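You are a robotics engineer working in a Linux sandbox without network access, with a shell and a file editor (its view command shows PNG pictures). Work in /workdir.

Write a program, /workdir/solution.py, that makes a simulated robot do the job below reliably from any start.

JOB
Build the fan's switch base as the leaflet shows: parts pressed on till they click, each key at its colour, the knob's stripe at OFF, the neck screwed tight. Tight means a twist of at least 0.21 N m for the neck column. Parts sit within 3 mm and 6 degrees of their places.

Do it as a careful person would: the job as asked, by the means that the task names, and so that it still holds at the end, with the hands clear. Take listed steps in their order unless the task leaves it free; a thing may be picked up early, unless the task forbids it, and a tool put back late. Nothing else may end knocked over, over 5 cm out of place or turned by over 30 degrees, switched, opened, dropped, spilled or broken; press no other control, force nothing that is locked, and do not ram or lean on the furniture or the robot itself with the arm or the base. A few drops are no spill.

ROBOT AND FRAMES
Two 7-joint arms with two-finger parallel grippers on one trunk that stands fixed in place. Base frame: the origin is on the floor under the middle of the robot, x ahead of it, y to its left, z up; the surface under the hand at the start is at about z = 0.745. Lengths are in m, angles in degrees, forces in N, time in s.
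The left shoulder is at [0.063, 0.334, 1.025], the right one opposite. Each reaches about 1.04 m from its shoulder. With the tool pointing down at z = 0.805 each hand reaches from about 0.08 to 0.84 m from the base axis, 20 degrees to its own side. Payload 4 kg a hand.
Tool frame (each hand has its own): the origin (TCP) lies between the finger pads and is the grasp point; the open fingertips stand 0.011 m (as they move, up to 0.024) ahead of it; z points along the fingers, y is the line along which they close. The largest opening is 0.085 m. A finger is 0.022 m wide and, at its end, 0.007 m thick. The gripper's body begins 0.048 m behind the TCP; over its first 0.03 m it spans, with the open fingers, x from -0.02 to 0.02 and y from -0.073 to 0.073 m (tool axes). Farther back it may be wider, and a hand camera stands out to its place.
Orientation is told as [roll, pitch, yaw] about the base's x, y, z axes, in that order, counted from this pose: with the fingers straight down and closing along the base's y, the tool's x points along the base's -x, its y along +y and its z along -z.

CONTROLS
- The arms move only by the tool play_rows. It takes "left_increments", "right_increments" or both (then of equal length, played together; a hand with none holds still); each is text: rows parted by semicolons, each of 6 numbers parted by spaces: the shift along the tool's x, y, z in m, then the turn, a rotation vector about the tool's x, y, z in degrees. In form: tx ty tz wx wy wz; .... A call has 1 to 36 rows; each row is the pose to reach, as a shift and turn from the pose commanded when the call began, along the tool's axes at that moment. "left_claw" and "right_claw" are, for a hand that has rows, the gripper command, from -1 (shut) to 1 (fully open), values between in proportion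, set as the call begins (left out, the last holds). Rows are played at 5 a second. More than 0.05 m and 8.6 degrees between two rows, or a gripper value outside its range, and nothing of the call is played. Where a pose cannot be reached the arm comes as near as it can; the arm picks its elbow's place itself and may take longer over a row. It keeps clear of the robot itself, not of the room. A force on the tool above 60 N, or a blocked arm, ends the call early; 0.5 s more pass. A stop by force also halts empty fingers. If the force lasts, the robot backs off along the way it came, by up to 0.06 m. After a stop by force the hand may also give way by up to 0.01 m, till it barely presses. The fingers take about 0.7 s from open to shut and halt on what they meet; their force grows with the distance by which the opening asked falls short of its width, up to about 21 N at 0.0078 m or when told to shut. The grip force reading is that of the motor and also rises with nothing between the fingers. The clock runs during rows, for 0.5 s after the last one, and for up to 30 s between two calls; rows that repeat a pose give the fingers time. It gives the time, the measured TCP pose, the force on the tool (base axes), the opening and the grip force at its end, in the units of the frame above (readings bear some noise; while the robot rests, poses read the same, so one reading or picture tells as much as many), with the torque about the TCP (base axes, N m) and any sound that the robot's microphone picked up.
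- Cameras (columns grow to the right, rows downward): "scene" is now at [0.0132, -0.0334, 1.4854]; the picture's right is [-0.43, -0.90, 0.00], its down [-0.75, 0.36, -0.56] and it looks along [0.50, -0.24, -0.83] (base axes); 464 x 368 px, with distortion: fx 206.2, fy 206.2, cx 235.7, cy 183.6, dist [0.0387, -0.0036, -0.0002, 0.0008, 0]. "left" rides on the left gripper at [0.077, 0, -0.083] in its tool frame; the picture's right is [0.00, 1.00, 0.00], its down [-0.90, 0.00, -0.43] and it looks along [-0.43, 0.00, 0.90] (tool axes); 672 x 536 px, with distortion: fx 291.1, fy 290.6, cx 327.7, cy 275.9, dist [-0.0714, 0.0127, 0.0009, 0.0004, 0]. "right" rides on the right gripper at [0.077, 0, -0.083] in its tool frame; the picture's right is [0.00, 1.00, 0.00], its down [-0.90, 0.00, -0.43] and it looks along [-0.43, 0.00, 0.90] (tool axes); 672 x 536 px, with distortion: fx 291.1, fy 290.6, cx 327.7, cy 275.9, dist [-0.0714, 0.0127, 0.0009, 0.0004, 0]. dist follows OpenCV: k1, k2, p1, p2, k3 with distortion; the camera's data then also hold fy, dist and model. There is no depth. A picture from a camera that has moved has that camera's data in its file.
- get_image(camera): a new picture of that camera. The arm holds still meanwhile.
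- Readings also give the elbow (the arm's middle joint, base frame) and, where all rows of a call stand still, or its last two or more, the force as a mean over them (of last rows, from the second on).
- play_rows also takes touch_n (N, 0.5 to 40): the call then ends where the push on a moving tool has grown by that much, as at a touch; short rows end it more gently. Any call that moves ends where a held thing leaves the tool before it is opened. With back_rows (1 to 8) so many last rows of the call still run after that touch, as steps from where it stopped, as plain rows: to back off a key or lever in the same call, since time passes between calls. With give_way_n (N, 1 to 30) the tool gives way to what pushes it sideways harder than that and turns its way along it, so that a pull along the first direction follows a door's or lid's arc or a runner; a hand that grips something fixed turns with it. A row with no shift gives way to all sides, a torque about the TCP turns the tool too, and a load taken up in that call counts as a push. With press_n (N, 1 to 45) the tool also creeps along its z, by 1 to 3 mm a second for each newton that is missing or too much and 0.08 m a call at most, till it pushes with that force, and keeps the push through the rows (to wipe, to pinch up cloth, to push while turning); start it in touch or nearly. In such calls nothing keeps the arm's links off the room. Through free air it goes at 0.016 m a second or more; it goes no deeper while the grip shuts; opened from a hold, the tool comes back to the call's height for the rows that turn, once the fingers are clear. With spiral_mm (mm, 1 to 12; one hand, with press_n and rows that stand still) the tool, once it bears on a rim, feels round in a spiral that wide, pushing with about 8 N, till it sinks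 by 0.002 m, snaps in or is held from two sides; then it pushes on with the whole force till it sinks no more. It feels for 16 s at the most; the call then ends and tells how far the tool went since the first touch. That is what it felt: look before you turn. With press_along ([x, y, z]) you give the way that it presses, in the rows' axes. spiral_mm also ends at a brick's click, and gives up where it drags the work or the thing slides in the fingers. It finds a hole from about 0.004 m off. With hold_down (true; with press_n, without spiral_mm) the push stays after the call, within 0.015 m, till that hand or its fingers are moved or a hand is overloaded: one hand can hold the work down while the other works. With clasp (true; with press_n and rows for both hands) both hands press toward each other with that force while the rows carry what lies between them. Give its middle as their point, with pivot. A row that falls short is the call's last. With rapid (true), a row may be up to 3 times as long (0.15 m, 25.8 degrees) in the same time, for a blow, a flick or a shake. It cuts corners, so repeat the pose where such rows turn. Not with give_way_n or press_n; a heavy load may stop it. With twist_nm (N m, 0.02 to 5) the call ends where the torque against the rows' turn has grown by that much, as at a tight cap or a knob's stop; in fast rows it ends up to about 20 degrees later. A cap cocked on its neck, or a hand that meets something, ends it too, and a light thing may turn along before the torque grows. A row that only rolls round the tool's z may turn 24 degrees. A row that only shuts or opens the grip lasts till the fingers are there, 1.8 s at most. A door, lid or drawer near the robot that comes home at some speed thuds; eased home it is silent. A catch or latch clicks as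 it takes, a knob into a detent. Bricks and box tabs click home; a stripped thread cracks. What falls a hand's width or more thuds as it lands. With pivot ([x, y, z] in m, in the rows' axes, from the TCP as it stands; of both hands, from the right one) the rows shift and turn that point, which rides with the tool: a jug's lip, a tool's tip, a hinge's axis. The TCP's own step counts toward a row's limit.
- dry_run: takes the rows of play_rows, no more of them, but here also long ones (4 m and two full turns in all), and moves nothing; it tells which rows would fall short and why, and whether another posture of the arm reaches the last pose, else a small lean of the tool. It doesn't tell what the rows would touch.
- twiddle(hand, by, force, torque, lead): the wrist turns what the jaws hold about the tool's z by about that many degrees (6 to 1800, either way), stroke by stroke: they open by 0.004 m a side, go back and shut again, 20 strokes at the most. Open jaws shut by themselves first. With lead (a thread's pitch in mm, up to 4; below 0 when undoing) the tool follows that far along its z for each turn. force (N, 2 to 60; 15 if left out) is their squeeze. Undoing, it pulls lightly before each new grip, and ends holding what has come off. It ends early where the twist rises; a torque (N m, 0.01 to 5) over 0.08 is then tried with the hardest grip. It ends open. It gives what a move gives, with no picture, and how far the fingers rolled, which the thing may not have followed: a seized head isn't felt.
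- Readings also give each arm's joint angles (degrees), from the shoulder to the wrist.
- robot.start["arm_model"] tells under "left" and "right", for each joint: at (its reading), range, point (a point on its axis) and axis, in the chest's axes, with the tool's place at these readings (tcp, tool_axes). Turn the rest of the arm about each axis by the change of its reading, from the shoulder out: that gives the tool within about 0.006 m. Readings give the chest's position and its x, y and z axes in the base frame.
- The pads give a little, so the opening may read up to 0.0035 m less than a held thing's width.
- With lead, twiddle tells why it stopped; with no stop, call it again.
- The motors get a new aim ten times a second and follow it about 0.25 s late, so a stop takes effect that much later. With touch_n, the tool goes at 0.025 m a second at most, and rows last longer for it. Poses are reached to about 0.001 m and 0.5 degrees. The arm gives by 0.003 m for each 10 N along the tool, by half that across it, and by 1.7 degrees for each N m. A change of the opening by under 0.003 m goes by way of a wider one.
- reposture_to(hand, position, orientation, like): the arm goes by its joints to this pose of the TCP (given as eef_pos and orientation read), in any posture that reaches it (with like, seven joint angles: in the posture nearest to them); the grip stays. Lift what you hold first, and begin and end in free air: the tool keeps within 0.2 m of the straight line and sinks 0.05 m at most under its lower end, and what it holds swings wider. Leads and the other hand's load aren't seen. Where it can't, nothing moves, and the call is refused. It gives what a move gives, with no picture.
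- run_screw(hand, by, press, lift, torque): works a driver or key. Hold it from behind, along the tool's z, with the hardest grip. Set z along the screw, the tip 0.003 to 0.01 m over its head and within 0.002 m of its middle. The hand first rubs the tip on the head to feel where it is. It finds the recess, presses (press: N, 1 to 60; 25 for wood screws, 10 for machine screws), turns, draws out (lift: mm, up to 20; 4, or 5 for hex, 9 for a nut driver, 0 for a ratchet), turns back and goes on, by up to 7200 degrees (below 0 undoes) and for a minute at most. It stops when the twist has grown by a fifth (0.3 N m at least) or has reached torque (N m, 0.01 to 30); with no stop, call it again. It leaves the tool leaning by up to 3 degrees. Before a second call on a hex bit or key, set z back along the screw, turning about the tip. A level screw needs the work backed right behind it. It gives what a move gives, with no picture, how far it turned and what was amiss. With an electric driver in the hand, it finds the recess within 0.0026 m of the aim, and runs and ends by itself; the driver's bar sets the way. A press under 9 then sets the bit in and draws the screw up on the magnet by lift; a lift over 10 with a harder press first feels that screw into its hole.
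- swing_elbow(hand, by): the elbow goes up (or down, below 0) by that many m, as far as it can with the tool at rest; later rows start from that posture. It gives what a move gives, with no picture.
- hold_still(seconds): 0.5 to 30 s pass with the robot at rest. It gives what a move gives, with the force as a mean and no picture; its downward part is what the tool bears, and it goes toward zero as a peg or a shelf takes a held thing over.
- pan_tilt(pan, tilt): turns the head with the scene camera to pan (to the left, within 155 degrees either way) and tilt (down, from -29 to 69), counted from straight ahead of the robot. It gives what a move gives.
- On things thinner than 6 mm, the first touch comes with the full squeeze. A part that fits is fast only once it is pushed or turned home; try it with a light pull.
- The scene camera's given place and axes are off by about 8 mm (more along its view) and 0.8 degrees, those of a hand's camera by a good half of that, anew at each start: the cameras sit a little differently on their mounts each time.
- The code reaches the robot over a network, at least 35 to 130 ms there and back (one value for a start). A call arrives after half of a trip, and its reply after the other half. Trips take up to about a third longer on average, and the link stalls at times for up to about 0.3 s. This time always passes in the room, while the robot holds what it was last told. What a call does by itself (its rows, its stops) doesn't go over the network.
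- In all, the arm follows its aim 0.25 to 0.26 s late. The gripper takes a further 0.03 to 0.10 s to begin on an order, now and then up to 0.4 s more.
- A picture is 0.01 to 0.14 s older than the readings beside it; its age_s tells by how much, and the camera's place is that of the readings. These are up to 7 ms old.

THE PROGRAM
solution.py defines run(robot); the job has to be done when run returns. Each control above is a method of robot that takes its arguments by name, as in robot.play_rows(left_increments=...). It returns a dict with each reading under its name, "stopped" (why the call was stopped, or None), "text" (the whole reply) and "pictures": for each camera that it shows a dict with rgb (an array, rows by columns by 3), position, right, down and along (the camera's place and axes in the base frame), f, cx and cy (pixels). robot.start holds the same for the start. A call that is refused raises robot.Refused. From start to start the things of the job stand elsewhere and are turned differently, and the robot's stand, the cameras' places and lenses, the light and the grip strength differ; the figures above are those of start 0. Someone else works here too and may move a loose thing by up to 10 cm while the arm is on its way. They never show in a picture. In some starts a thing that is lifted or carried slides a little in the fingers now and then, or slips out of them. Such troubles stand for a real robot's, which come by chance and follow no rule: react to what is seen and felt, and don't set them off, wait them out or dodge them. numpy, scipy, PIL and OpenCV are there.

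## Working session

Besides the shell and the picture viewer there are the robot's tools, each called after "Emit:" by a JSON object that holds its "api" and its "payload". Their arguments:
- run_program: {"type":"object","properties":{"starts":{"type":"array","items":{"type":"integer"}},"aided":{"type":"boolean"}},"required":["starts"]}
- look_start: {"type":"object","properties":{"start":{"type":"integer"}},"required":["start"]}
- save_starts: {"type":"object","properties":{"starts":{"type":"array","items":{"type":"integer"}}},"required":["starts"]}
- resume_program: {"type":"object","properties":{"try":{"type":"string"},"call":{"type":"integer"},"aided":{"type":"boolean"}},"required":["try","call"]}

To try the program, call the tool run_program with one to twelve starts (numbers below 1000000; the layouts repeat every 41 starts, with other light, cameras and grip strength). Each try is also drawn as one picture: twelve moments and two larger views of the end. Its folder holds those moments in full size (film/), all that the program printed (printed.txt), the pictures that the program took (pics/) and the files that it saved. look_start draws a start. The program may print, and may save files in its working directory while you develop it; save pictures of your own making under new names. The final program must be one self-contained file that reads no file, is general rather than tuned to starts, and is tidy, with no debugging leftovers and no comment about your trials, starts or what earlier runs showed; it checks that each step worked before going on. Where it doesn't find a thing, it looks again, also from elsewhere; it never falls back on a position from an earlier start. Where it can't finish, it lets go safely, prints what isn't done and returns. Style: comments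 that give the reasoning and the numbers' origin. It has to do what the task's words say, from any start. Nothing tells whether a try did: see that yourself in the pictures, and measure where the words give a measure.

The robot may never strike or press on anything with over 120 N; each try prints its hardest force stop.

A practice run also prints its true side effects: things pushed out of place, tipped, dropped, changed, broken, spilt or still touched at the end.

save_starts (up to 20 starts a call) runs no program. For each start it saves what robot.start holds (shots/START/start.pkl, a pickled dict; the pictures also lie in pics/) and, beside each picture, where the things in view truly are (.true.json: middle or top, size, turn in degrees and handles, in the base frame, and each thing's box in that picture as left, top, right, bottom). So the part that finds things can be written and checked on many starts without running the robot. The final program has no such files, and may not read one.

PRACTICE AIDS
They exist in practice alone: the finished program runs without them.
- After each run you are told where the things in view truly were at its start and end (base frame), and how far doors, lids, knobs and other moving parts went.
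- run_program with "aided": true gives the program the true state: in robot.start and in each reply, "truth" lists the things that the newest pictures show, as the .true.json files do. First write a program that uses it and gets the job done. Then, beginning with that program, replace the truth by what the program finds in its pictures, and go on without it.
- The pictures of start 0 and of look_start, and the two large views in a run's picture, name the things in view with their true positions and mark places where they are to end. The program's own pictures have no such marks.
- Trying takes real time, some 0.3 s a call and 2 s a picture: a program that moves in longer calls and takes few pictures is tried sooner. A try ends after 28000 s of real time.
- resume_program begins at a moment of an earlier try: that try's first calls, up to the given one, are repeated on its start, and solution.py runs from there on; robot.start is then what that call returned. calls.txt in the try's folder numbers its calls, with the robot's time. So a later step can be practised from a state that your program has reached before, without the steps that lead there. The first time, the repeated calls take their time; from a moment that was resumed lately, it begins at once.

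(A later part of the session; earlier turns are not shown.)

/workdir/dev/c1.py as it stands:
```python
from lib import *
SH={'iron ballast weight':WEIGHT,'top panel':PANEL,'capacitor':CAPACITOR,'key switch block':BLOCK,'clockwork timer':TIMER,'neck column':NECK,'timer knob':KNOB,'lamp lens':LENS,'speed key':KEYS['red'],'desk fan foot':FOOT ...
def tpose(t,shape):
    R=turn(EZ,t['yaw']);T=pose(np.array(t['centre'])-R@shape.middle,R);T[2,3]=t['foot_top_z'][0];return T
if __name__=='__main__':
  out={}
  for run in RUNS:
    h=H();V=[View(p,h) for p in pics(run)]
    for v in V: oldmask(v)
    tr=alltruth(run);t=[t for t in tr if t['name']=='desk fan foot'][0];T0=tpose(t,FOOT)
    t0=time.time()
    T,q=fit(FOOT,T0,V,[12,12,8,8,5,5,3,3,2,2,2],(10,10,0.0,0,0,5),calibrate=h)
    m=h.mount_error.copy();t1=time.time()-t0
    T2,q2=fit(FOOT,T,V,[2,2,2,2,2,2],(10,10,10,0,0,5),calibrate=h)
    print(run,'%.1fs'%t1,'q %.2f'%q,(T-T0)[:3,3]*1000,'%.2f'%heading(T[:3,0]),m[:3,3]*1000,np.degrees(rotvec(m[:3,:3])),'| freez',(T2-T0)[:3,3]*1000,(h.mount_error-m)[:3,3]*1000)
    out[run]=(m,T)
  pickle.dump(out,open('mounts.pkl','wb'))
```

```bash
cd /workdir/dev; cat s1.py s2.py; cat collect.py | head -60; ls; ls ../runs
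```

```text
from c1 import *
def load(run,calibrated=True):
    h=H();V=[View(p,h) for p in pics(run)]
    for v in V: v.leave_out(hand_points(tool_of(v),0.085),12)
    G=at_height(grid((0.4,-0.7),(0.9,0.05),0.005),TABLE).reshape(-1,3)
    h.wood=np.median(np.vstack([look_up(v.rgb,v.project(G))[v.shows(v.project(G))] for v in V[:6]]),0)
    return h,V
if __name__=='__main__':
  M=pickle.load(open('mounts.pkl','rb'))
  for run in RUNS:
    h,V=load(run);tr={t['name']:t for t in alltruth(run)};t0=time.time()
    foot=Thing('foot',FOOT_HULL,period=180);S=Scene([foot])
    S.board=None
    T,s=S.search(foot,V[:6]);t1=time.time()-t0
    Tt=tpose(tr['desk fan foot'],FOOT)
    T=pose(np.r_[T[:2,3],0.754],turn(EZ,heading(T[:3,0])))
    print(run,'%.1fs %.2f'%(t1,s),(T-Tt)[:3,3]*1000,'%.1f'%heading(T[:3,0]),end=' | ')
    T,q=fit(FOOT_HULL,T,V,[16,12,8,5,3,3],(20,20,0,0,0,10),tint='teal',calibrate=h)
    print('%.2f'%q,h.mount_error[:3,3]*1000,end=' | ')
    c=[fit(FOOT,T@pose(R=turn(EZ,a)),V[6:],[2],(1,1,0,0,0,1)) for a in (0,180)];print([round(x[1],2) for x in c],end=' ')
    T=max(c,key=lambda x:x[1])[0]
    T,q=fit(FOOT,T,V,[2,2,1.5,1.5,1.5,1.5],(10,10,0.3,0,0,5),calibrate=h);m=h.mount_error
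    print('%.2f'%q,(T-Tt)[:3,3]*1000,'%.2f'%heading(T[:3,0]),m[:3,3]*1000,np.degrees(rotvec(m[:3,:3])),'%.1fs'%(time.time()-t0))
    M[run]=(m,T)
  pickle.dump(M,open('mounts.pkl','wb'))
from s1 import *
M=pickle.load(open('mounts.pkl','rb'))
def make():
    ALL=[UPRIGHT]+ON_SIDES
    return [Thing('top panel',PANEL),Thing('key switch block',BLOCK,[UPRIGHT]+ON_SIDES[:2]),Thing('clockwork timer',TIMER,ALL),Thing('neck column',NECK,[UPRIGHT,ON_SIDES[0]],0),
      Thing('iron ballast weight',WEIGHT,[UPRIGHT,ON_SIDES[2]],180),Thing('timer knob',KNOB),Thing('capacitor',CAPACITOR,[UPRIGHT,ON_SIDES[0]],180),Thing('lamp lens',LENS,[UPRIGHT,ON_SIDES[0]],0)]+[Thing('speed key',s,[UPRIGHT,ON_SIDES[0],ON_SIDES[2]],180) for s in KEYS.values()]
def report(th,tr):
    t=min((t for t in tr if t['name']==th.name),key=lambda t:np.linalg.norm(t['centre']-th.middle))
    e=(th.middle-t['centre'])*1000;tilt=angle(th.T[:3,2],EZ);p=th.period
    dy=(heading(th.T[:3,0])-t['yaw']+p/2)%p-p/2 if p and t['tilt']<60 else 0
    return np.linalg.norm(e)>4 or abs(tilt-t['tilt'])>10 or abs(dy)>10,f"{th.name.split()[-1]:9s} {th.tint:6s} e={e} tilt {tilt:.0f}/{t['tilt']} dyaw {dy:.0f}"
if __name__=='__main__':
  for run in sys.argv[1:] or RUNS:
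    h,V=load(run);tr=alltruth(run);t0=time.time()
    foot=Thing('foot',FOOT);leaf=Thing('leaflet',LEAFLET);P=make();S=Scene([foot,leaf]+P)
    foot.T=M[run][1]
    h.mount_error=M[run][0];leaf.T=S.find_leaflet(foot,V);print(run,end=' ')
    S.board,q=fit(BOARD,shifted(foot.T,[0,0,-0.009]),V,[4,3,2],(10,10,0,0,0,3));print('board %.2f'%q,(S.board-foot.T)[:2,3]*1000)
    sc=[]
    for th in P:
        t0=time.time();T,s=S.search(th,V)
        if T is None: print('   NOT FOUND',th.name,th.tint);continue
        th.T=T;bad,txt=report(th,tr);sc.append('%.2f'%s)
        if bad or s<0.6: print('   ',txt,'%.2f'%s,'%.1fs'%(time.time()-t0))
    print('   ',*sc)
MOUNT=np.array([0.0769,0,-0.0831]);SIGHT=unit(np.array([-0.1,0,1.0]))
def viewing(p,d,yaw,lean):
    R=down(p,yaw,lean)[:3,:3]
    return pose(np.array(p)-R@(d*SIGHT+MOUNT),R)
def run(robot):
    robot=Rec(robot);R=dict(robot.start);h=Hand(robot,'right',R);L=Hand(robot,'left',R)
    A=L.aim;A1=shifted(A,EZ*max(0,1.1-A[2,3]))
    run_rows(L,between(A,A1)+path(L,A1,down([0.3,0.42,1.1],80)))
    robot.get_image(camera='scene')
    foot=None
    def look(T):
        nonlocal foot
        P=path(h,h.aim,T)
        for i in range(0,len(P),36): r=h.play(P[i:i+36])
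        rep('view',h,r,T);say(h.stretch(T),h.swivel,h.reading('joint angles'))
        tr,v=truth_of(h)
        for t in tr:
            if t['name']=='desk fan foot': foot=np.array(t['centre'])
    for r,d,lean,az in [(0.46,0.38,0,-28),(0.46,0.38,0,8),(0.46,0.38,0,44),(0.8,0.4,-24,34),(0.8,0.4,-24,6),(0.8,0.4,-24,-22)]:
        p=np.r_[h.shoulder[:2]+r*np.array([np.cos(np.radians(az)),np.sin(np.radians(az))]),0.745]
        look(viewing(p,d,180+az,lean))
    foot[2]=0.775
    for yaw,lean in [(95,22),(170,-18),(265,22),(225,-10)]:
        look(viewing(foot,0.25 if abs(lean)>10 else 0.22,yaw,lean))
base.py
build.py
c1.py
c2.py
c3.py
c4.py
collect.py
colours.pkl
explore1.py
explore2.py
explore3.py
g1.py
lib.py
m1.py
m2.py
m3.py
m4.py
m5.py
mfit.py
mount20.pkl
mount31.pkl
mounts.pkl
o1.txt
o2.txt
p1.py
p2.py
p3.py
pall.sh
par.sh
proto1.py
proto2.py
proto3.py
proto4.py
proto5.py
proto6.py
proto7.py
proto_lib.py
reach.py
rec.py
s1.py
s2.py
s3.py
s34.py
s4.py
sheet.py
t34.py
t_side.py
truth.py
v.png
v1.png
v2.png
v3.png
002_start1
005_start0
006_start0
007_start20
007_start31
008_start23
009_start34
010_start34
011_start34
012_start34
013_start34
014_start34
015_start34
016_start34
017_start11
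017_start12
017_start13
017_start16
017_start20
017_start22
017_start25
017_start26
017_start30
017_start31
017_start7
017_start9
018_start0
```

```bash
cd /workdir/dev; cat proto_lib.py proto2.py proto3.py | cut -c1-220; echo ======; cat proto7.py | cut -c1-220
```

```text
OPEN=0.085
np.set_printoptions(precision=1,suppress=True,linewidth=200)
LOG=open('steps.txt','w')
def say(*a):
    print(*a,file=LOG,flush=True)
def tip(w): return 0.011+np.sqrt(0.05715**2-(0.0376-(0.085-w)/2)**2)-0.043
def path(hand,A,B,step=0.045):
    best=None
    for extra in (0,360,-360):
        P=between(A,B,step,8.0,extra)
        r=np.array([hand.roll_for(T,hand.swivel) for T in [A]+P])
        if np.abs(np.diff(r)).max()<90 and (best is None or len(P)<len(best)): best=P
    return best
def run_rows(hand,P,**k):
    for i in range(0,len(P),20):
        r=hand.play(P[i:i+20],**k)
        if r['stopped']: say('  STOP',r['stopped']);break
    return r
def travel(hand,B,z=0.96,**k):
    A=hand.aim
    A1=shifted(A,EZ*max(0,z-A[2,3]));B1=shifted(B,EZ*max(0,z-B[2,3]))
    P=between(A,A1)+path(hand,A1,B1)+between(B1,B)
    return run_rows(hand,P,**k)
def rep(tag,hand,r,ref=None):
    T=hand.pose
    e='' if ref is None else f'err {(T[:3,3]-ref[:3,3])*1000} {np.degrees(rotvec(T[:3,:3]@ref[:3,:3].T))}'
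    extra={k[:40]:(v[:90] if isinstance(v,str) else v) for k,v in r.items() if v is not None and not k.startswith(('left','right','chest','pictures','text','truth','clock','head ','stopped in'))}
    say(f'{tag:10s} t={r["clock"]:.1f} {e} F={hand.reading("force")} M={hand.reading("ft_torque")*100} w={hand.width*1000:.1f} g={hand.reading("grasp_force")} {extra}')
def truth_of(hand):
    r=hand.call('get_image',camera=hand.name)
    return r['truth'],View(r['pictures'][hand.name],hand)

def hands(robot):
    now=robot.start;robot.start=S0;R=dict(S0);h=Hand(robot,'right',R);L=Hand(robot,'left',R)
    h.call('hold_still',seconds=0.5);h.aim=h.pose;L.aim=L.pose
    return h,L
def short(tr,*names): return [(t['name'],t['centre'],t.get('yaw'),t.get('tilt'),t.get('foot_top_z')) for t in tr if t['name'] in names]
def run(robot):
    robot=Rec(robot);h,L=hands(robot)
    known={t['name']:t for t in T0}
    keys=[t for t in T0 if t['name']=='speed key']
    F=pose([0.6113,-0.28,0.754],turn(EZ,-89))
    def pull(name,B,w):
        r=h.play(between(h.aim,shifted(h.aim,EZ*0.006),0.001),touch_n=5);rep('pull',h,r,B)
        tr,v=truth_of(h);say(short(tr,name,'desk fan foot'))
        r=h.play([h.aim]*5,press_n=10);rep('back',h,r,B)
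    def stage(t,w,up,to):
        c=np.array([t['centre'][0],t['centre'][1],t['foot_top_z'][0]])
        az=heading(c-h.shoulder)
        def G(p,az): 
            T=down(p,az+180,-20);return shifted(T,EZ*(up*MM+0.004)-T[:3,2]*0.02)
        A=G(c,az);back=-A[:3,2]
        r=travel(h,shifted(A,back*0.07),z=0.93,opening=w*MM+0.025);rep('above',h,r,A)
        r=h.play(between(h.aim,A,0.02));r=h.play([A],opening=0);rep('shut',h,r,A)
        B=shifted(A,np.array(to)-c)
        r=travel(h,shifted(B,EZ*0.01),z=0.88);r=h.play(between(h.aim,shifted(B,-EZ*0.003),0.003),touch_n=2);rep('set',h,r,B)
        r=h.play([h.aim],opening=w*MM+0.025);r=h.play(between(h.aim,shifted(h.aim,back*0.08),0.03))
        tr,v=truth_of(h);return [u for u in tr if u['name']==t['name']][0]
    def pick(t,seat,w,up,yaws,sym,lean=0):
        say('==',t)
        P=pose([t['centre'][0],t['centre'][1],t['foot_top_z'][0]],turn(EZ,t['yaw']))
        S=F@pose(np.array(seat)*MM)
        opts=[]
        for yaw in yaws:
            G=down(np.r_[0,0,up*MM+tip(w*MM)],yaw)
            for s in range(sym):
                P2=P@pose(R=turn(EZ,360/sym*s))
                opts.append((max(abs(h.roll_for(P2@G,0)),abs(h.roll_for(S@G,0))),len(opts),P2@G,S@G))
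        _,_,A,B=min(opts)
        r=travel(h,shifted(A,EZ*0.05),z=0.96,opening=min(OPEN,w*MM+0.02));rep('above',h,r,A)
        r=h.play(between(h.aim,A,0.02));rep('down',h,r,A)
        r=h.play([A],opening=0);rep('shut',h,r,A)
        r=h.play(between(h.aim,shifted(A,EZ*0.06),0.02));rep('lift',h,r,A)
        tr,v=truth_of(h)
        r=travel(h,shifted(B,EZ*0.025),z=0.96);rep('over',h,r,B)
        tr,v=truth_of(h);say(short(tr,t['name'],'desk fan foot'))
        r=h.play(between(h.aim,shifted(B,-EZ*0.003),0.003),touch_n=3);rep('touch',h,r,B)
        return B
    def leave(name,w):
        r=h.play([h.aim],opening=w*MM+0.006);rep('open',h,r,B)
        r=h.play(between(h.aim,shifted(h.aim,EZ*0.07),0.02));rep('up',h,r,B);h.aim=h.pose
        tr,v=truth_of(h);say(short(tr,name,'desk fan foot'))
    def press(name,B,w):
        if h.pose[2,3]-B[2,3]>0.004:
            r=h.play([h.aim]*6,press_n=8,spiral_mm=3);rep('spiral8',h,r,B)
        for n in (6,9,12,16,25):
            r=h.play([h.aim]*5,press_n=n);rep(f'press{n}',h,r,B)
            if 'heard' in r: break
        pull(name,B,w);leave(name,w)
    B=pick(stage(known['neck column'],28,45,(0.53,-0.03,0.754)),(0,40,51),28,28,(90,),8)
    r=h.play([h.aim]*6,press_n=6,spiral_mm=3);rep('spiral',h,r,B)
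    for i in range(3):
        r=h.call('twiddle',hand='right',by=720,force=30,torque=0.3,lead=2);rep('twiddle',h,r,B);say(r['text'].split('chest position')[0][-400:],r['text'].split('head pan')[1]);h.aim=h.pose
        tr,v=truth_of(h);say(short(tr,'neck column','desk fan foot','top panel'))
    r=h.play([h.aim],opening=0.05)
    r=h.play(between(h.aim,shifted(h.aim,EZ*0.09),0.02));h.aim=h.pose
    for t,x in zip(keys[:2],(-43.5,-14.5)):
        B=pick(t,(x,-45,44),28,2,(0,180),2);press('speed key',B,28)
    B=pick(known['timer knob'],(56,20,41.5),32,3,(180,),1);press('timer knob',B,32)
    t=stage(known['lamp lens'],16,3,(0.55,-0.03,0.754))
    B=pick(t,(-52,20,39),16,2.5,(0,),8);press('lamp lens',B,16)
def run(robot):
    robot=Rec(robot);h,L=hands(robot)
    known={t['name']:t for t in T0}
    keys=[t for t in T0 if t['name']=='speed key']
    F=pose([0.6112,-0.2806,0.754],turn(EZ,-89))
    def pull(name,B):
        r=h.play(between(h.aim,shifted(h.aim,EZ*0.006),0.001),touch_n=3);rep('pull',h,r,B)
        tr,v=truth_of(h);say(short(tr,name)[:2])
    def push(B,n):
        r=h.play(between(h.aim,shifted(h.aim,-EZ*0.016),0.0012),touch_n=n);rep(f'push{n}',h,r,B)
        return r
    def leave(name,w,B):
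        r=h.play([h.aim],opening=w*MM+0.006);rep('open',h,r,B)
        r=h.play(between(h.aim,shifted(h.aim,EZ*0.07),0.02));rep('up',h,r,B);h.aim=h.pose
    def press(name,B,w):
        if h.pose[2,3]-B[2,3]>0.003:
            r=h.play([h.aim]*6,press_n=8,spiral_mm=3);rep('spiral8',h,r,B)
        for n in (8,14,22):
            r=push(B,n)
            if 'heard' in r: break
        pull(name,B);push(B,14);leave(name,w,B)
    def pick(t,seat,w,up,yaws,sym,only=None):
        say('==',t)
        P=pose([t['centre'][0],t['centre'][1],t['foot_top_z'][0]],turn(EZ,t['yaw']))
        S=F@pose(np.array(seat)*MM)
        opts=[]
        for yaw in yaws:
            G=down(np.r_[0,0,up*MM+tip(w*MM)],yaw)
            for s in range(sym):
                P2=P@pose(R=turn(EZ,360/sym*s))
                opts.append((max(abs(h.roll_for(P2@G,0)),abs(h.roll_for(S@G,0))),len(opts),P2@G,S@G))
        _,_,A,B=min(opts)
        r=travel(h,shifted(A,EZ*0.05),z=0.96,opening=min(OPEN,w*MM+0.02))
        r=h.play(between(h.aim,A,0.02));rep('down',h,r,A)
        r=h.play([A],opening=0);rep('shut',h,r,A)
        r=travel(h,shifted(B,EZ*0.022),z=0.96);rep('over',h,r,B)
        tr,v=truth_of(h);say(short(tr,t['name'])[:2])
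        r=h.play(between(h.aim,shifted(B,-EZ*0.003),0.003),touch_n=3);rep('touch',h,r,B)
        return B
    B=h.pose;press('speed key',B,28)
    B=pick(known['timer knob'],(56,20,41.5),32,3,(180,),1);press('timer knob',B,32)
    t=known['lamp lens'];c=np.array([t['centre'][0],t['centre'][1],0.754]);T=down(c,heading(c-h.shoulder)+180,-25);A=shifted(T,EZ*0.008-T[:3,2]*0.02);back=-A[:3,2]
    r=travel(h,shifted(A,back*0.07),z=0.94,opening=0.04)
    r=h.play(between(h.aim,A,0.02));r=h.play([A],opening=0);rep('shut',h,r,A)
    B=shifted(A,np.array((0.55,-0.03,0.754))-c)
    r=travel(h,shifted(B,EZ*0.01),z=0.85);r=h.play(between(h.aim,shifted(B,-EZ*0.003),0.003),touch_n=2);rep('set',h,r,B)
    r=h.play([h.aim],opening=0.04);r=h.play(between(h.aim,shifted(h.aim,back*0.08),0.03))
    tr,v=truth_of(h);t=[u for u in tr if u['name']==t['name']][0]
    B=pick(t,(-52,20,39),16,2.5,(0,),8);press('lamp lens',B,16)
    B=pick(keys[3],(-14.5,-45,44),28,2,(0,180),2)
    r=h.play([h.aim]*6,press_n=14);rep('press14',h,r,B);say(r['text'][-300:])
    r=h.call('hold_still',seconds=0.5);rep('still',h,r,B)
    r=h.play([h.aim]*2);rep('zero',h,r,B)
    for i in range(3):
        r=h.play([shifted(h.aim,EZ*0.003)]*2);rep('+3',h,r,B)
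    leave('speed key',28,B)
    travel(h,down([0.56,-0.28,0.95],180),z=0.96);tr,v=truth_of(h);say(tr)
======
def run(robot):
    robot=Rec(robot);h,L=hands(robot)
    F=pose([0.6112,-0.2808,0.754],turn(EZ,-89))
    def ramp(forces,until,**k):
        for n in forces:
            r=h.play([h.aim]*4,press_n=n,**k);say(f'  press{n}',r.get('right_mean force'),h.reading('ft_torque')*100,r.get('heard'),np.round(apply(inv(F),h.pose[:3,3])*1000,1),h.width,h.reading('orientation'))
            if until in r.get('heard',''): return True
    def state():
        tr,v=truth_of(h);say(short(tr,'key switch block'),[t for t in short(tr,'speed key') if t[1][2]>0.79])
    x,y,z=29,-45,58.5
    T=F@turned(down([x*MM,y*MM,z*MM+0.024],-90),turn(EY,-0.7),np.array([x,y,z])*MM)
    travel(h,shifted(T,EZ*0.005),z=0.9,opening=0.022);state()
    r=h.play(between(h.aim,shifted(T,-EZ*0.004),0.001),touch_n=1.5);rep('on',h,r,T)
    for n in (8,12):
        r=h.play(between(h.aim,shifted(h.aim,-EZ*0.012),0.001),touch_n=n);rep(f'push{n}',h,r,T)
        if 'heard' in r: break
    state()
    ramp((8,10,12,14,17,20,24),'pop',give_way_n=1)
    r=h.play(between(h.aim,shifted(h.aim,EZ*0.035),0.02));state()
```

```bash
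cd /workdir; ls src; cat runs/009_start34/steps.txt | cut -c1-260 | head -90
```

```text
00_head.py
10_geometry.py
20_models.py
30_view.py
40_scene.py
45_parts.py
50_hand.py
60_plan.py
== {'name': 'iron ballast weight', 'centre': [0.63, -0.043, 0.765], 'size': [0.036, 0.07, 0.022], 'yaw': -41.0, 'tilt': 0, 'foot_top_z': [0.754, 0.776]}
above      t=11.5 err [ 0.5  0.5 49.9] [-0.   0.1 -0.3] F=[-0.1 -0.1  0.3] M=[ 0. -3. -1.] w=56.1 g=0.0 {'stopped': None}
down       t=12.8 err [ 0.4 -1.3 -1. ] [-0.1  0.2 -0.3] F=[-1.7  1.   1.1] M=[2. 0. 3.] w=56.1 g=0.1 {'stopped': None}
shut       t=14.0 err [ 0.1 -0.7 -0.4] [-0.   0.1  0.1] F=[-0.5  1.1  0.9] M=[12.  3.  1.] w=36.0 g=22.2 {'stopped': None}
lift       t=15.3 err [ 0.3 -0.4 60.4] [-0.   0.1  0.2] F=[-0.3 -0.8 -3.7] M=[-1.  0.  0.] w=36.0 g=22.9 {'stopped': None}
over       t=19.4 err [-0.1 -1.1 29.9] [-0.1 -0.1  0.1] F=[-0.5  0.1 -3.6] M=[1. 4. 1.] w=36.0 g=22.8 {'stopped': None}
[{'name': 'iron ballast weight', 'centre': [0.638, -0.235, 0.805], 'size': [0.036, 0.07, 0.022], 'yaw': -90.0, 'tilt': 0, 'foot_top_z': [0.794, 0.816]}]
over       t=20.4 err [ 0.4 -0.1 21.9] [-0.1 -0.   0.1] F=[-0.5  0.4 -3.7] M=[-2.  1. -4.] w=36.0 g=22.9 {'stopped': None}
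touch      t=23.1 err [ 0.5 -0.4  0.5] [-0.1 -0.1  0.1] F=[-0.7 -0.1 -2.8] M=[-5. -1.  1.] w=36.0 g=23.6 {'stopped': "stopped in row 10 (right hand): the force on the tool changed by as much as was asked; the commanded pose now lies on the row's line, as far a
clock: 23.1
left_eef_pos: [0.348, 0.3301, 1.0805]
left_orientation: [0.0, 0.0, 0.0]
left_force: [-0.3, 0.0, -0.6]
left_ft_torque: [0.01, 0.01, 0.0]
left_width: 0.085
left_grasp_force: 0.0
left_joint angles: [47.7, -5.8, 43.7, 104.1, 4.0, 80.1, 175.2]
left_elbow: [0.039, 0.3667, 1.4469]
right_eef_pos: [0.6395, -0.2344, 0.7941]
right_orientation: [0.1, 0.1, -179.9]
right_force: [-0.7, -0.1, -2.8]
right_ft_torque: [-0.05, -0.01, 0.01]
right_width: 0.036
right_grasp_force: 23.6
right_joint angles: [12.5, 51.7, 6.2, 73.7, -5.8, 54.8, -5.2]
right_elbow: [0.3827, -0.2655, 1.2849]
right joints allow a turn about the tool's z of: [200.0, -220.0]
chest position: [0.0, 0.0001, 1.0249]
chest axes: [[1.0, 0.0, -0.0001], [0.0, 1.0, 0.0], [0.0001, 0.0, 1.0]]
head pan, tilt: [-28.9, 56.1]
stopped in row 10 (right hand): the force on the tool changed by as much as was asked; the commanded pose now lies on the row's line, as far along as the tool got
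spiral8    t=40.3 err [-3.4  0.7 -0.4] [-0.8 -1.3  1.4] F=[1.  3.5 4.3] M=[-19.   3.   4.] w=36.0 g=22.9 {'stopped': None, 'the right tool went since the first touch': [-0.0041, 0.001, -0.0009]}
clock: 40.3
left_eef_pos: [0.3478, 0.3302, 1.0805]
left_orientation: [0.0, 0.0, 0.0]
left_force: [0.4, -1.0, -0.4]
left_mean force: [0.01, -0.05, 0.01]
left_ft_torque: [0.0, 0.01, 0.0]
left_width: 0.085
left_grasp_force: 0.0
left_joint angles: [47.6, -5.7, 43.7, 104.1, 4.0, 80.1, 175.2]
left_elbow: [0.039, 0.3667, 1.4469]
right_eef_pos: [0.6356, -0.2333, 0.7932]
right_orientation: [0.8, 1.3, -178.6]
right_force: [1.0, 3.5, 4.3]
right_mean force: [-0.17, -0.15, 3.8]
right_ft_torque: [-0.19, 0.03, 0.04]
right_width: 0.036
right_grasp_force: 22.9
right_joint angles: [13.1, 50.7, 6.1, 76.3, -4.8, 52.1, -5.0]
right_elbow: [0.378, -0.2606, 1.2893]
right joints allow a turn about the tool's z of: [200.0, -220.0]
the right tool went since the first touch: [-0.0041, 0.001, -0.0009]
chest position: [-0.0002, 0.0002, 1.0249]
chest axes: [[1.0, 0.0, 0.0001], [0.0, 1.0, -0.0001], [-0.0001, 0.0001, 1.0]]
head pan, tilt: [-28.9, 56.1]
press12    t=41.8 err [-2.4  1.  -0.3] [-0.9 -1.3  1.2] F=[-0.6  3.2  8.8] M=[-63. -16.  10.] w=36.0 g=23.0 {'stopped': None}
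press20    t=43.4 err [-2.3  1.  -0.5] [-1.2 -1.4  1.1] F=[-4.   1.5 17.1] M=[  0. -18.   5.] w=36.0 g=22.5 {'stopped': None}
clock: 43.4
left_eef_pos: [0.3475, 0.3303, 1.0806]
left_orientation: [0.0, 0.0, 0.0]
left_force: [0.0, 0.2, 1.2]
left_mean force: [-0.16, -0.15, -0.11]
left_ft_torque: [0.03, -0.02, 0.0]
left_width: 0.085
left_grasp_force: 0.1
left_joint angles: [47.6, -5.7, 43.7, 104.1, 4.0, 80.1, 175.2]
left_elbow: [0.039, 0.3667, 1.4469]
right_eef_pos: [0.6367, -0.233, 0.7931]
right_orientation: [1.2, 1.4, -178.9]
right_force: [-4.0, 1.5, 17.1]
right_mean force: [-2.65, 1.86, 15.03]
right_ft_torque: [0.0, -0.18, 0.05]
right_width: 0.036
right_grasp_force: 22.5
right_joint angles: [13.5, 50.9, 6.4, 75.9, -4.6, 52.3, -5.6]
right_elbow: [0.3791, -0.2585, 1.2905]
right joints allow a turn about the tool's z of: [200.0, -220.0]
chest position: [-0.0005, 0.0003, 1.0249]
chest axes: [[1.0, 0.0, 0.0004], [0.0, 1.0, -0.0002], [-0.0004, 0.0002, 1.0]]
head pan, tilt: [-28.9, 56.1]
open       t=44.7 err [-1.5  0.8 -0.4] [-1.2 -1.3  1.1] F=[ 0.4 -0.7  0.6] M=[ 1. -1.  1.] w=41.4 g=0.1 {'stopped': None}
up         t=46.3 err [-4.1 -1.4 58.1] [-0.5 -0.9  0.8] F=[0.1 0.4 0.1] M=[1. 2. 3.] w=41.4 g=0.1 {'stopped': None}
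[{'name': 'iron ballast weight', 'centre': [0.636, -0.234, 0.775], 'size': [0.036, 0.07, 0.022], 'yaw': -89.0, 'tilt': 0, 'foot_top_z': [0.764, 0.786]}, {'name': 'desk fan foot', 'centre': [0.611, -0.28, 0.785], 'size': [0.177, 0.157, 0.062], 'yaw': -89.0, 'ti
== {'name': 'capacitor', 'centre': [0.736, -0.358, 0.766], 'size': [0.036, 0.013, 0.024], 'yaw': 3.0, 'tilt': 0, 'foot_top_z': [0.754, 0.778]}
above      t=49.8 err [-0.1  0.7 49.4] [-0.   0.1 -0.1] F=[ 0.6  0.3 -0.2] M=[ 0. -4. -2.] w=33.0 g=0.0 {'stopped': None}
down       t=51.1 err [ 0.8  0.1 -0.8] [-0.   0.1 -0.1] F=[ 0.5  0.1 -1.3] M=[0. 1. 0.] w=33.0 g=0.0 {'stopped': None}
shut       t=52.2 err [ 0.7  0.6 -0.5] [-0.   0.1 -0.1] F=[ 0.  -0.7  1. ] M=[ 2. -5.  0.] w=13.0 g=22.8 {'stopped': None}
lift       t=54.0 err [ 0.9 -1.  59.3] [-0.   0.1 -0.1] F=[ 0.3 -0.4 -0.1] M=[ 2. -1. -2.] w=13.0 g=22.6 {'stopped': None}
over       t=59.3 err [ 0.6 -1.  29.8] [-0.1  0.  -0.1] F=[-0.1 -0.7 -0.2] M=[0. 2. 2.] w=12.8 g=22.4 {'stopped': None}
```

```bash
cd /workdir; for r in 009 011 012 016; do echo == $r; grep -E '^(==|touch|spiral|press|push|pull|twiddle|on|set|shut|back|open|  press)' runs/${r}_start34/steps.txt | sed -e "s/'stopped': None,\? \?//; s/{'name': //; s/'centre.*//; s/the right tool went since the first touch/went/; s/the force on the tool changed by as much.*/T/" | cut -c1-200 | tail -n 42; done
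```

```text
== 009
== 'iron ballast weight', 
shut       t=14.0 err [ 0.1 -0.7 -0.4] [-0.   0.1  0.1] F=[-0.5  1.1  0.9] M=[12.  3.  1.] w=36.0 g=22.2 {}
touch      t=23.1 err [ 0.5 -0.4  0.5] [-0.1 -0.1  0.1] F=[-0.7 -0.1 -2.8] M=[-5. -1.  1.] w=36.0 g=23.6 {'stopped': "stopped in row 10 (right hand): T
spiral8    t=40.3 err [-3.4  0.7 -0.4] [-0.8 -1.3  1.4] F=[1.  3.5 4.3] M=[-19.   3.   4.] w=36.0 g=22.9 {'went': [-0.0041, 0.001, -0.0009]}
press12    t=41.8 err [-2.4  1.  -0.3] [-0.9 -1.3  1.2] F=[-0.6  3.2  8.8] M=[-63. -16.  10.] w=36.0 g=23.0 {}
press20    t=43.4 err [-2.3  1.  -0.5] [-1.2 -1.4  1.1] F=[-4.   1.5 17.1] M=[  0. -18.   5.] w=36.0 g=22.5 {}
open       t=44.7 err [-1.5  0.8 -0.4] [-1.2 -1.3  1.1] F=[ 0.4 -0.7  0.6] M=[ 1. -1.  1.] w=41.4 g=0.1 {}
== 'capacitor', 
shut       t=52.2 err [ 0.7  0.6 -0.5] [-0.   0.1 -0.1] F=[ 0.  -0.7  1. ] M=[ 2. -5.  0.] w=13.0 g=22.8 {}
touch      t=62.5 err [0.2 0.2 6.6] [ 0.   0.  -0.1] F=[ 0.3 -0.2  0.2] M=[ 5. -1. -1.] w=12.8 g=22.7 {'stopped': "stopped in row 8 (right hand): T
spiral8    t=69.3 err [-2.1  0.8  1.1] [-0.1  0.  -0.2] F=[0.6 0.1 0.7] M=[ 0. -3. -4.] w=12.8 g=23.0 {'stopped': 'stopped in row 6 (right hand): it sank and bears again, or is held from two sides; th
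press12    t=70.8 err [-1.9  0.9 -0.6] [ 0.   0.  -0.1] F=[-4.5 -1.9 12.5] M=[3. 8. 7.] w=12.8 g=22.8 {'heard': 'snap'}
press20    t=72.4 err [-1.8  0.9 -0.8] [-0.  -0.1 -0.1] F=[-7.9 -1.4 20. ] M=[ 6. 19.  2.] w=12.8 g=23.1 {}
open       t=73.8 err [-2.1  0.7 -1.6] [ 0.   0.  -0.1] F=[ 0.2 -0.5  0.6] M=[-4. -1.  2.] w=19.0 g=0.0 {}
== 'key switch block', 
shut       t=84.2 err [ 0.6 -0.2 -1.5] [-0.  -0.1  0. ] F=[ 0.4  0.8 -0.1] M=[0. 2. 0.] w=20.0 g=23.0 {}
touch      t=95.2 err [-0.1  0.5  5.2] [ 0.1 -0.1 -0. ] F=[-1.6 -0.5  0.5] M=[-2. -1.  0.] w=20.0 g=22.5 {'stopped': "stopped in row 9 (right hand): T
spiral8    t=105.8 err [-2.3  0.6 -2. ] [-0.3 -0.5  1. ] F=[ 0.1 -0.8 -1.5] M=[25.  6.  0.] w=20.0 g=22.9 {'stopped': 'stopped in row 6 (right hand): it sank and bears again, or is held from two sides
press12    t=107.3 err [-2.3  0.6 -2. ] [-0.5 -0.5  1. ] F=[-3.1 -1.8 11. ] M=[15. 15.  4.] w=20.0 g=22.8 {}
press20    t=108.9 err [-2.2  0.7 -2. ] [-0.6 -0.6  1. ] F=[-6.  -2.1 20.1] M=[ 8. 24. -4.] w=20.0 g=23.3 {}
open       t=110.7 err [-2.3  0.7 -2. ] [-0.6 -0.6  1. ] F=[0.4 0.  0.6] M=[-1.  2.  3.] w=25.9 g=0.0 {}
== 'clockwork timer', 
shut       t=118.5 err [-0.7 -0.3 -1.3] [-0.2  0.   0.1] F=[ 0.   0.1 -1. ] M=[ 1. -1. -1.] w=40.0 g=22.8 {}
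touch      t=127.5 err [-0.1  0.4  5.4] [-0.1 -0.1  0.4] F=[-0.9  0.4  1. ] M=[ 2. -2.  2.] w=40.0 g=22.4 {'stopped': "stopped in row 9 (right hand): T
spiral8    t=137.7 err [-1.2  0.5 -0.1] [-0.6 -0.2  1.2] F=[-0.2  0.2  0.1] M=[ 4. -2. -1.] w=40.0 g=22.9 {'stopped': 'stopped in row 6 (right hand): it sank and bears again, or is held from two sides
press12    t=139.2 err [-0.9  0.6 -1.4] [-0.6 -0.2  1.2] F=[-3.6  0.  11.8] M=[ 5. 16. -3.] w=40.0 g=23.0 {}
press20    t=140.8 err [-0.8  0.5 -1.7] [-0.6 -0.2  1.2] F=[-7.8 -1.3 20.8] M=[ 9. 35. -2.] w=40.0 g=22.6 {}
open       t=142.8 err [-0.9  0.5 -1.7] [-0.5 -0.1  1.2] F=[-0.2  0.5 -0.1] M=[ 2.  1. -2.] w=45.7 g=0.1 {}
== 'top panel', 
shut       t=155.2 err [ 1.8 -0.3  0.2] [-0.2  0.1  0.2] F=[-0.6  0.5  0. ] M=[-3. -4.  2.] w=37.8 g=22.6 {}
touch      t=162.3 err [ 1.1 -0.6 25.8] [-0.3 -0.1  0. ] F=[0.5 0.3 0.5] M=[1. 0. 0.] w=37.8 g=21.6 {'stopped': "stopped in row 3 (right hand): T
spiral8    t=168.9 err [-1.4  1.  -1. ] [-0.5  0.7  0.6] F=[ 0.5 -0.6 -0.9] M=[ 5. -5. -1.] w=37.8 g=23.0 {'stopped': 'stopped in row 6 (right hand): it sank and bears again, or is held from two sides
press12    t=170.5 err [-1.   1.1 -1. ] [-0.4  0.6  0.6] F=[-4.7  0.1 10.9] M=[-5. 20. -4.] w=37.8 g=22.6 {}
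press30    t=172.0 err [-1.   1.  -1.5] [-0.3  0.3  0.6] F=[-12.4  -1.2  29.2] M=[ 2. 17.  1.] w=37.8 g=23.2 {}
open       t=173.8 err [-1.2  0.4 -1.7] [-0.4  0.3  0.6] F=[-0.2 -0.2  1.1] M=[-3.  3.  1.] w=44.3 g=0.1 {}
== 011
shut       t=185.0 err [0.9 1.4 0.7] [-0.2 -0.2  0. ] F=[ 0.2 -0.5  0.7] M=[2. 4. 0.] w=28.7 g=22.6 {}
set        t=189.6 err [0.4 0.7 0.6] [ 0.2 -0.1  0. ] F=[0.2 0.6 0.4] M=[ 3. -1.  2.] w=28.7 g=22.8 {'stopped': 'stopped in row 6 (right hand): T
== 'neck column', 
shut       t=197.5 err [-0.9  0.7 -1.6] [-0.2 -0.  -0.1] F=[ 0.5 -0.6  0.9] M=[-6.  0.  0.] w=30.8 g=22.6 {}
touch      t=208.2 err [ 0.3 -0.1  4.4] [-0.2 -0.1 -0.4] F=[1.1 0.2 0.5] M=[ 4. -1.  0.] w=30.8 g=22.4 {'stopped': 'stopped in row 10 (right hand): T
spiral     t=225.4 err [ 0.1 -1.1  4.4] [-0.4  0.2  1.1] F=[-2.5 -2.   5.6] M=[ 4.  0. -1.] w=30.8 g=22.7 {'the right tool went since the first touc': [-0.0002, -0.0012, -0.0002]}
twiddle    t=275.9 err [-0.5 -1.   2. ] [  -0.9   -0.2 -179.1] F=[-0.1 -0.1  0.4] M=[ 0.  0. -3.] w=45.3 g=0.0 {'fingers rolled': 720.0, 'strokes': 5}
twiddle    t=327.9 err [ 0.  -0.9 -0.7] [-0.4  0.7  0.9] F=[0.4 0.2 0.2] M=[-1.  1.  1.] w=45.0 g=0.1 {'fingers rolled': 720.0, 'strokes': 5}
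twiddle    t=350.1 err [-0.4 -0.8 -0.8] [  0.7   0.8 168.5] F=[-0.2  0.9  0.1] M=[ 0. -4. -2.] w=45.7 g=0.0 {'stopped': 'the twist at the wrist rose to the torque asked for', 'fingers rolled': 11.0, '
== 'speed key', 
shut       t=359.2 err [-0.9  0.2 -0.6] [-0.2  0.2  0.1] F=[ 0.2  0.1 -0.6] M=[-4.  3. -1.] w=28.1 g=22.9 {}
touch      t=367.6 err [-0.2 -1.   0.1] [-0.1 -0.  -0.2] F=[-0.2 -0.6  0.7] M=[ 1. -3.  1.] w=28.1 g=22.6 {'stopped': 'stopped in row 11 (right hand): T
press6     t=369.2 err [ 0.3 -0.9 -0.1] [-0.1 -0.1 -0.2] F=[-0.4  0.2  6.2] M=[-3.  4.  0.] w=28.1 g=23.0 {}
press9     t=370.7 err [ 0.5 -0.9 -0.2] [-0.1 -0.1 -0.2] F=[-3.2 -1.4  8.3] M=[-4.  5.  2.] w=28.1 g=22.4 {}
press12    t=372.3 err [ 0.5 -0.9 -1.2] [-0.3 -0.1 -0.2] F=[-3.6 -1.1 13.8] M=[-11.  13.  -4.] w=28.1 g=22.6 {'heard': 'snap, pop'}
pull       t=374.4 err [ 0.2 -0.8 -1. ] [-0.3 -0.2 -0.2] F=[ 0.4 -0.3  1. ] M=[-9. -8.  1.] w=28.1 g=22.7 {}
back       t=376.1 err [ 0.2 -0.7 -1.1] [-0.3 -0.3 -0.2] F=[-0.3 -1.8  9.6] M=[-10.  -1.   0.] w=28.1 g=23.3 {}
open       t=377.6 err [ 0.5 -1.  -1.3] [-0.4 -0.2 -0.2] F=[-0.5  0.3  0.4] M=[-2.  2. -1.] w=34.5 g=0.0 {}
== 'speed key', 
shut       t=387.5 err [-1.6 -1.1  3.5] [-0.2 -0.2 -0.2] F=[-1.2 -3.3  8.1] M=[-13.   3.  -2.] w=19.6 g=14.3 {}
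== 012
push8      t=370.6 err [ 0.4  0.  -0.1] [0. 0. 0.] F=[-0.6 -0.3  1.1] M=[-1. -3. -1.] w=27.8 g=23.0 {'stopped': 'stopped in row 7 (right hand): T
push14     t=373.1 err [ 0.5  0.2 -1.3] [-0.3 -0.2  0. ] F=[0.7 0.4 1.1] M=[ 2.  2. -4.] w=27.8 g=23.3 {'stopped': 'stopped in row 10 (right hand): T
pull       t=374.8 err [0.9 0.  0.8] [-0.1  0.3 -0. ] F=[ 0.5 -0.9 -0.1] M=[-1. -1.  3.] w=27.8 g=22.9 {'stopped': 'stopped in row 6 (right hand): T
push14     t=377.6 err [ 0.8  0.3 -1.1] [-0.2  0.3 -0. ] F=[-1.3 -0.5  0.8] M=[-10.   1.   1.] w=27.8 g=22.4 {'stopped': 'stopped in row 11 (right hand): T
open       t=378.5 err [ 0.   0.1 -1.5] [ 0.2  0.  -0.1] F=[-0.4 -0.5 -0.5] M=[4. 1. 0.] w=34.3 g=0.2 {}
== 'timer knob', 
shut       t=389.7 err [0.6 0.2 0. ] [-0.3  0.3  0.1] F=[0.  0.3 0.6] M=[ 1.  5. -2.] w=31.8 g=22.6 {}
touch      t=395.6 err [1.1 0.1 8.6] [-0.3  0.1  0.2] F=[-0.2 -0.5  0.5] M=[-4. -1. -1.] w=31.8 g=23.0 {'stopped': 'stopped in row 8 (right hand): T
spiral8    t=398.8 err [-0.2 -0.3 -0.5] [-0.4  0.3  0.1] F=[ 0.8 -0.6  0.8] M=[-1. -5.  0.] w=31.8 g=22.6 {'stopped': 'stopped in row 6 (right hand): it sank and bears again, or is held from two sides
push8      t=400.7 err [-0.2 -0.3 -0.5] [-0.4  0.3  0.1] F=[-0.1 -0.3  0.1] M=[1. 1. 1.] w=31.8 g=22.7 {'stopped': 'stopped in row 7 (right hand): T
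push14     t=403.1 err [-0.2 -0.3 -0.5] [-0.4  0.3  0.1] F=[ 0.9 -0.3  0.9] M=[ 0. -2.  0.] w=31.8 g=22.6 {'stopped': 'stopped in row 10 (right hand): T
push22     t=406.8 err [-0.1 -0.4 -5.8] [-0.4  0.2  0.1] F=[-6.8  0.4 18.7] M=[ 2. 16. -1.] w=31.8 g=23.1 {}
pull       t=409.0 err [-0.1 -0.4 -5.7] [-0.4  0.2  0.1] F=[-4.1  0.1 10.2] M=[2. 2. 1.] w=31.8 g=22.4 {}
push14     t=411.8 err [ 0.  -0.4 -6.1] [-0.4  0.2  0.1] F=[-1.3  0.   0.2] M=[ 1. -4. -3.] w=31.8 g=22.5 {'stopped': 'stopped in row 11 (right hand): T
open       t=412.7 err [ 0.3 -0.3 -7. ] [-0.4  0.2  0.1] F=[-0.3 -0.1  0.8] M=[ 0. -4.  0.] w=38.2 g=0.0 {}
shut       t=422.8 err [0.1 0.3 0.5] [-0.   0.1  0. ] F=[0.7 0.4 0.2] M=[0. 1. 0.] w=15.9 g=22.3 {}
set        t=427.5 err [0.5 0.5 0.5] [-0.   0.1  0. ] F=[ 0.5 -0.7  0.4] M=[-5. -1. -2.] w=15.9 g=22.3 {'stopped': 'stopped in row 6 (right hand): T
== 'lamp lens', 
shut       t=436.0 err [-0.6  0.2  1.2] [ 0.1 -0.1 -0.1] F=[-0.4  0.3  0.5] M=[ 4.  0. -1.] w=16.3 g=22.6 {}
touch      t=442.1 err [-0.2  0.3  5.7] [-0.2 -0.  -0.1] F=[-0.1 -0.1  0.5] M=[-1.  2.  1.] w=16.3 g=22.4 {'stopped': 'stopped in row 9 (right hand): T
spiral8    t=444.3 err [ 0.4 -0.3  0.2] [-0.1  0.1 -0.1] F=[ 0.8 -1.   0.5] M=[ 1.  4. -3.] w=16.0 g=22.7 {'stopped': 'stopped in row 6 (right hand): it sank and bears again, or is held from two sides
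push8      t=446.0 err [ 0.4 -0.3  0.2] [-0.1  0.1 -0.1] F=[ 1.  -0.2  0.2] M=[ 0.  2. -1.] w=16.0 g=22.7 {'stopped': 'stopped in row 6 (right hand): T
push14     t=448.4 err [ 0.6 -0.3  0. ] [-0.1 -0.  -0.1] F=[-0.2 -0.9 -0.9] M=[-1.  1. -1.] w=16.0 g=23.2 {'stopped': 'stopped in row 9 (right hand): T
push22     t=452.0 err [ 0.7 -0.1 -3.3] [-0.1 -0.  -0.1] F=[-7.6 -2.2 19.6] M=[-3. 19.  1.] w=16.0 g=22.4 {}
pull       t=454.1 err [ 0.7 -0.1 -3.3] [-0.1 -0.1 -0.1] F=[-1.9  0.3  8.7] M=[ 2.  7. -2.] w=16.0 g=22.2 {}
push14     t=456.8 err [ 0.7 -0.1 -3.3] [-0.1 -0.  -0.1] F=[0.4 0.2 0.9] M=[ 2. -3. -3.] w=16.0 g=22.3 {'stopped': 'stopped in row 10 (right hand): T
open       t=458.1 err [ 0.4 -0.3 -3.5] [-0.1 -0.  -0.1] F=[0.7 0.1 0.1] M=[-1. -2.  0.] w=21.9 g=0.1 {}
== 'speed key', 
shut       t=470.1 err [-0.4  0.9 -0.5] [0.  0.  0.1] F=[-0.5  0.   1. ] M=[1. 0. 3.] w=27.7 g=22.7 {}
touch      t=481.2 err [-0.6  0.2 -0.7] [ 0.  -0.1 -0.2] F=[ 0.1 -0.3  1.3] M=[0. 0. 0.] w=27.7 g=22.9 {'stopped': 'stopped in row 10 (right hand): T
press14    t=483.0 err [ 0.   0.2 -1.1] [-0.1 -0.3 -0.2] F=[-4.5 -1.1 14.1] M=[-2. 10. -1.] w=27.7 g=23.0 {}
open       t=488.8 err [0.1 0.9 0.4] [-0.1 -0.1 -0.2] F=[ 0.4  0.2 -0.6] M=[-1. -1.  0.] w=34.1 g=0.0 {}
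== 016
on         t=559.8 err [-0.1  0.4  0.5] [-0.1  0.1  0. ] F=[-0.5  0.3  0. ] M=[-1. -3. -1.] w=22.5 g=0.0 {'stopped': 'stopped in row 9 (right hand): T
push8      t=561.8 err [-0.2  0.1  0.5] [-0.1  0.1  0. ] F=[-0.5 -0.9  1.6] M=[-1.  0. -4.] w=22.5 g=0.1 {'stopped': 'stopped in row 7 (right hand): T
push12     t=564.4 err [ 0.6  0.3 -0.3] [-0.   0.1 -0. ] F=[-0.3 -0.6  1.1] M=[3. 5. 0.] w=21.9 g=0.0 {'stopped': 'stopped in row 11 (right hand): T
  press8 [-0.53, -0.67, 6.34] [10.  6.  0.] None [ 28.  -44.5  81.9] 0.0226 [   0.6    0.1 -178.9]
  press10 [-1.18, -0.37, 9.22] [ 3.  1. -1.] None [ 28.  -44.4  81.8] 0.0226 [   0.2    0.  -178.9]
  press12 [-0.99, -1.0, 11.51] [ 0.  5. -1.] None [ 27.9 -44.4  81.8] 0.0228 [   0.2    0.  -178.9]
  press14 [-0.75, -0.06, 13.18] [ 2.  2. -1.] None [ 28.  -44.4  81.8] 0.0225 [   0.2    0.1 -178.8]
  press17 [-1.16, 0.16, 15.99] [0. 3. 1.] pop [ 28.  -44.6  81.7] 0.0232 [   0.2    0.2 -178.8]
```

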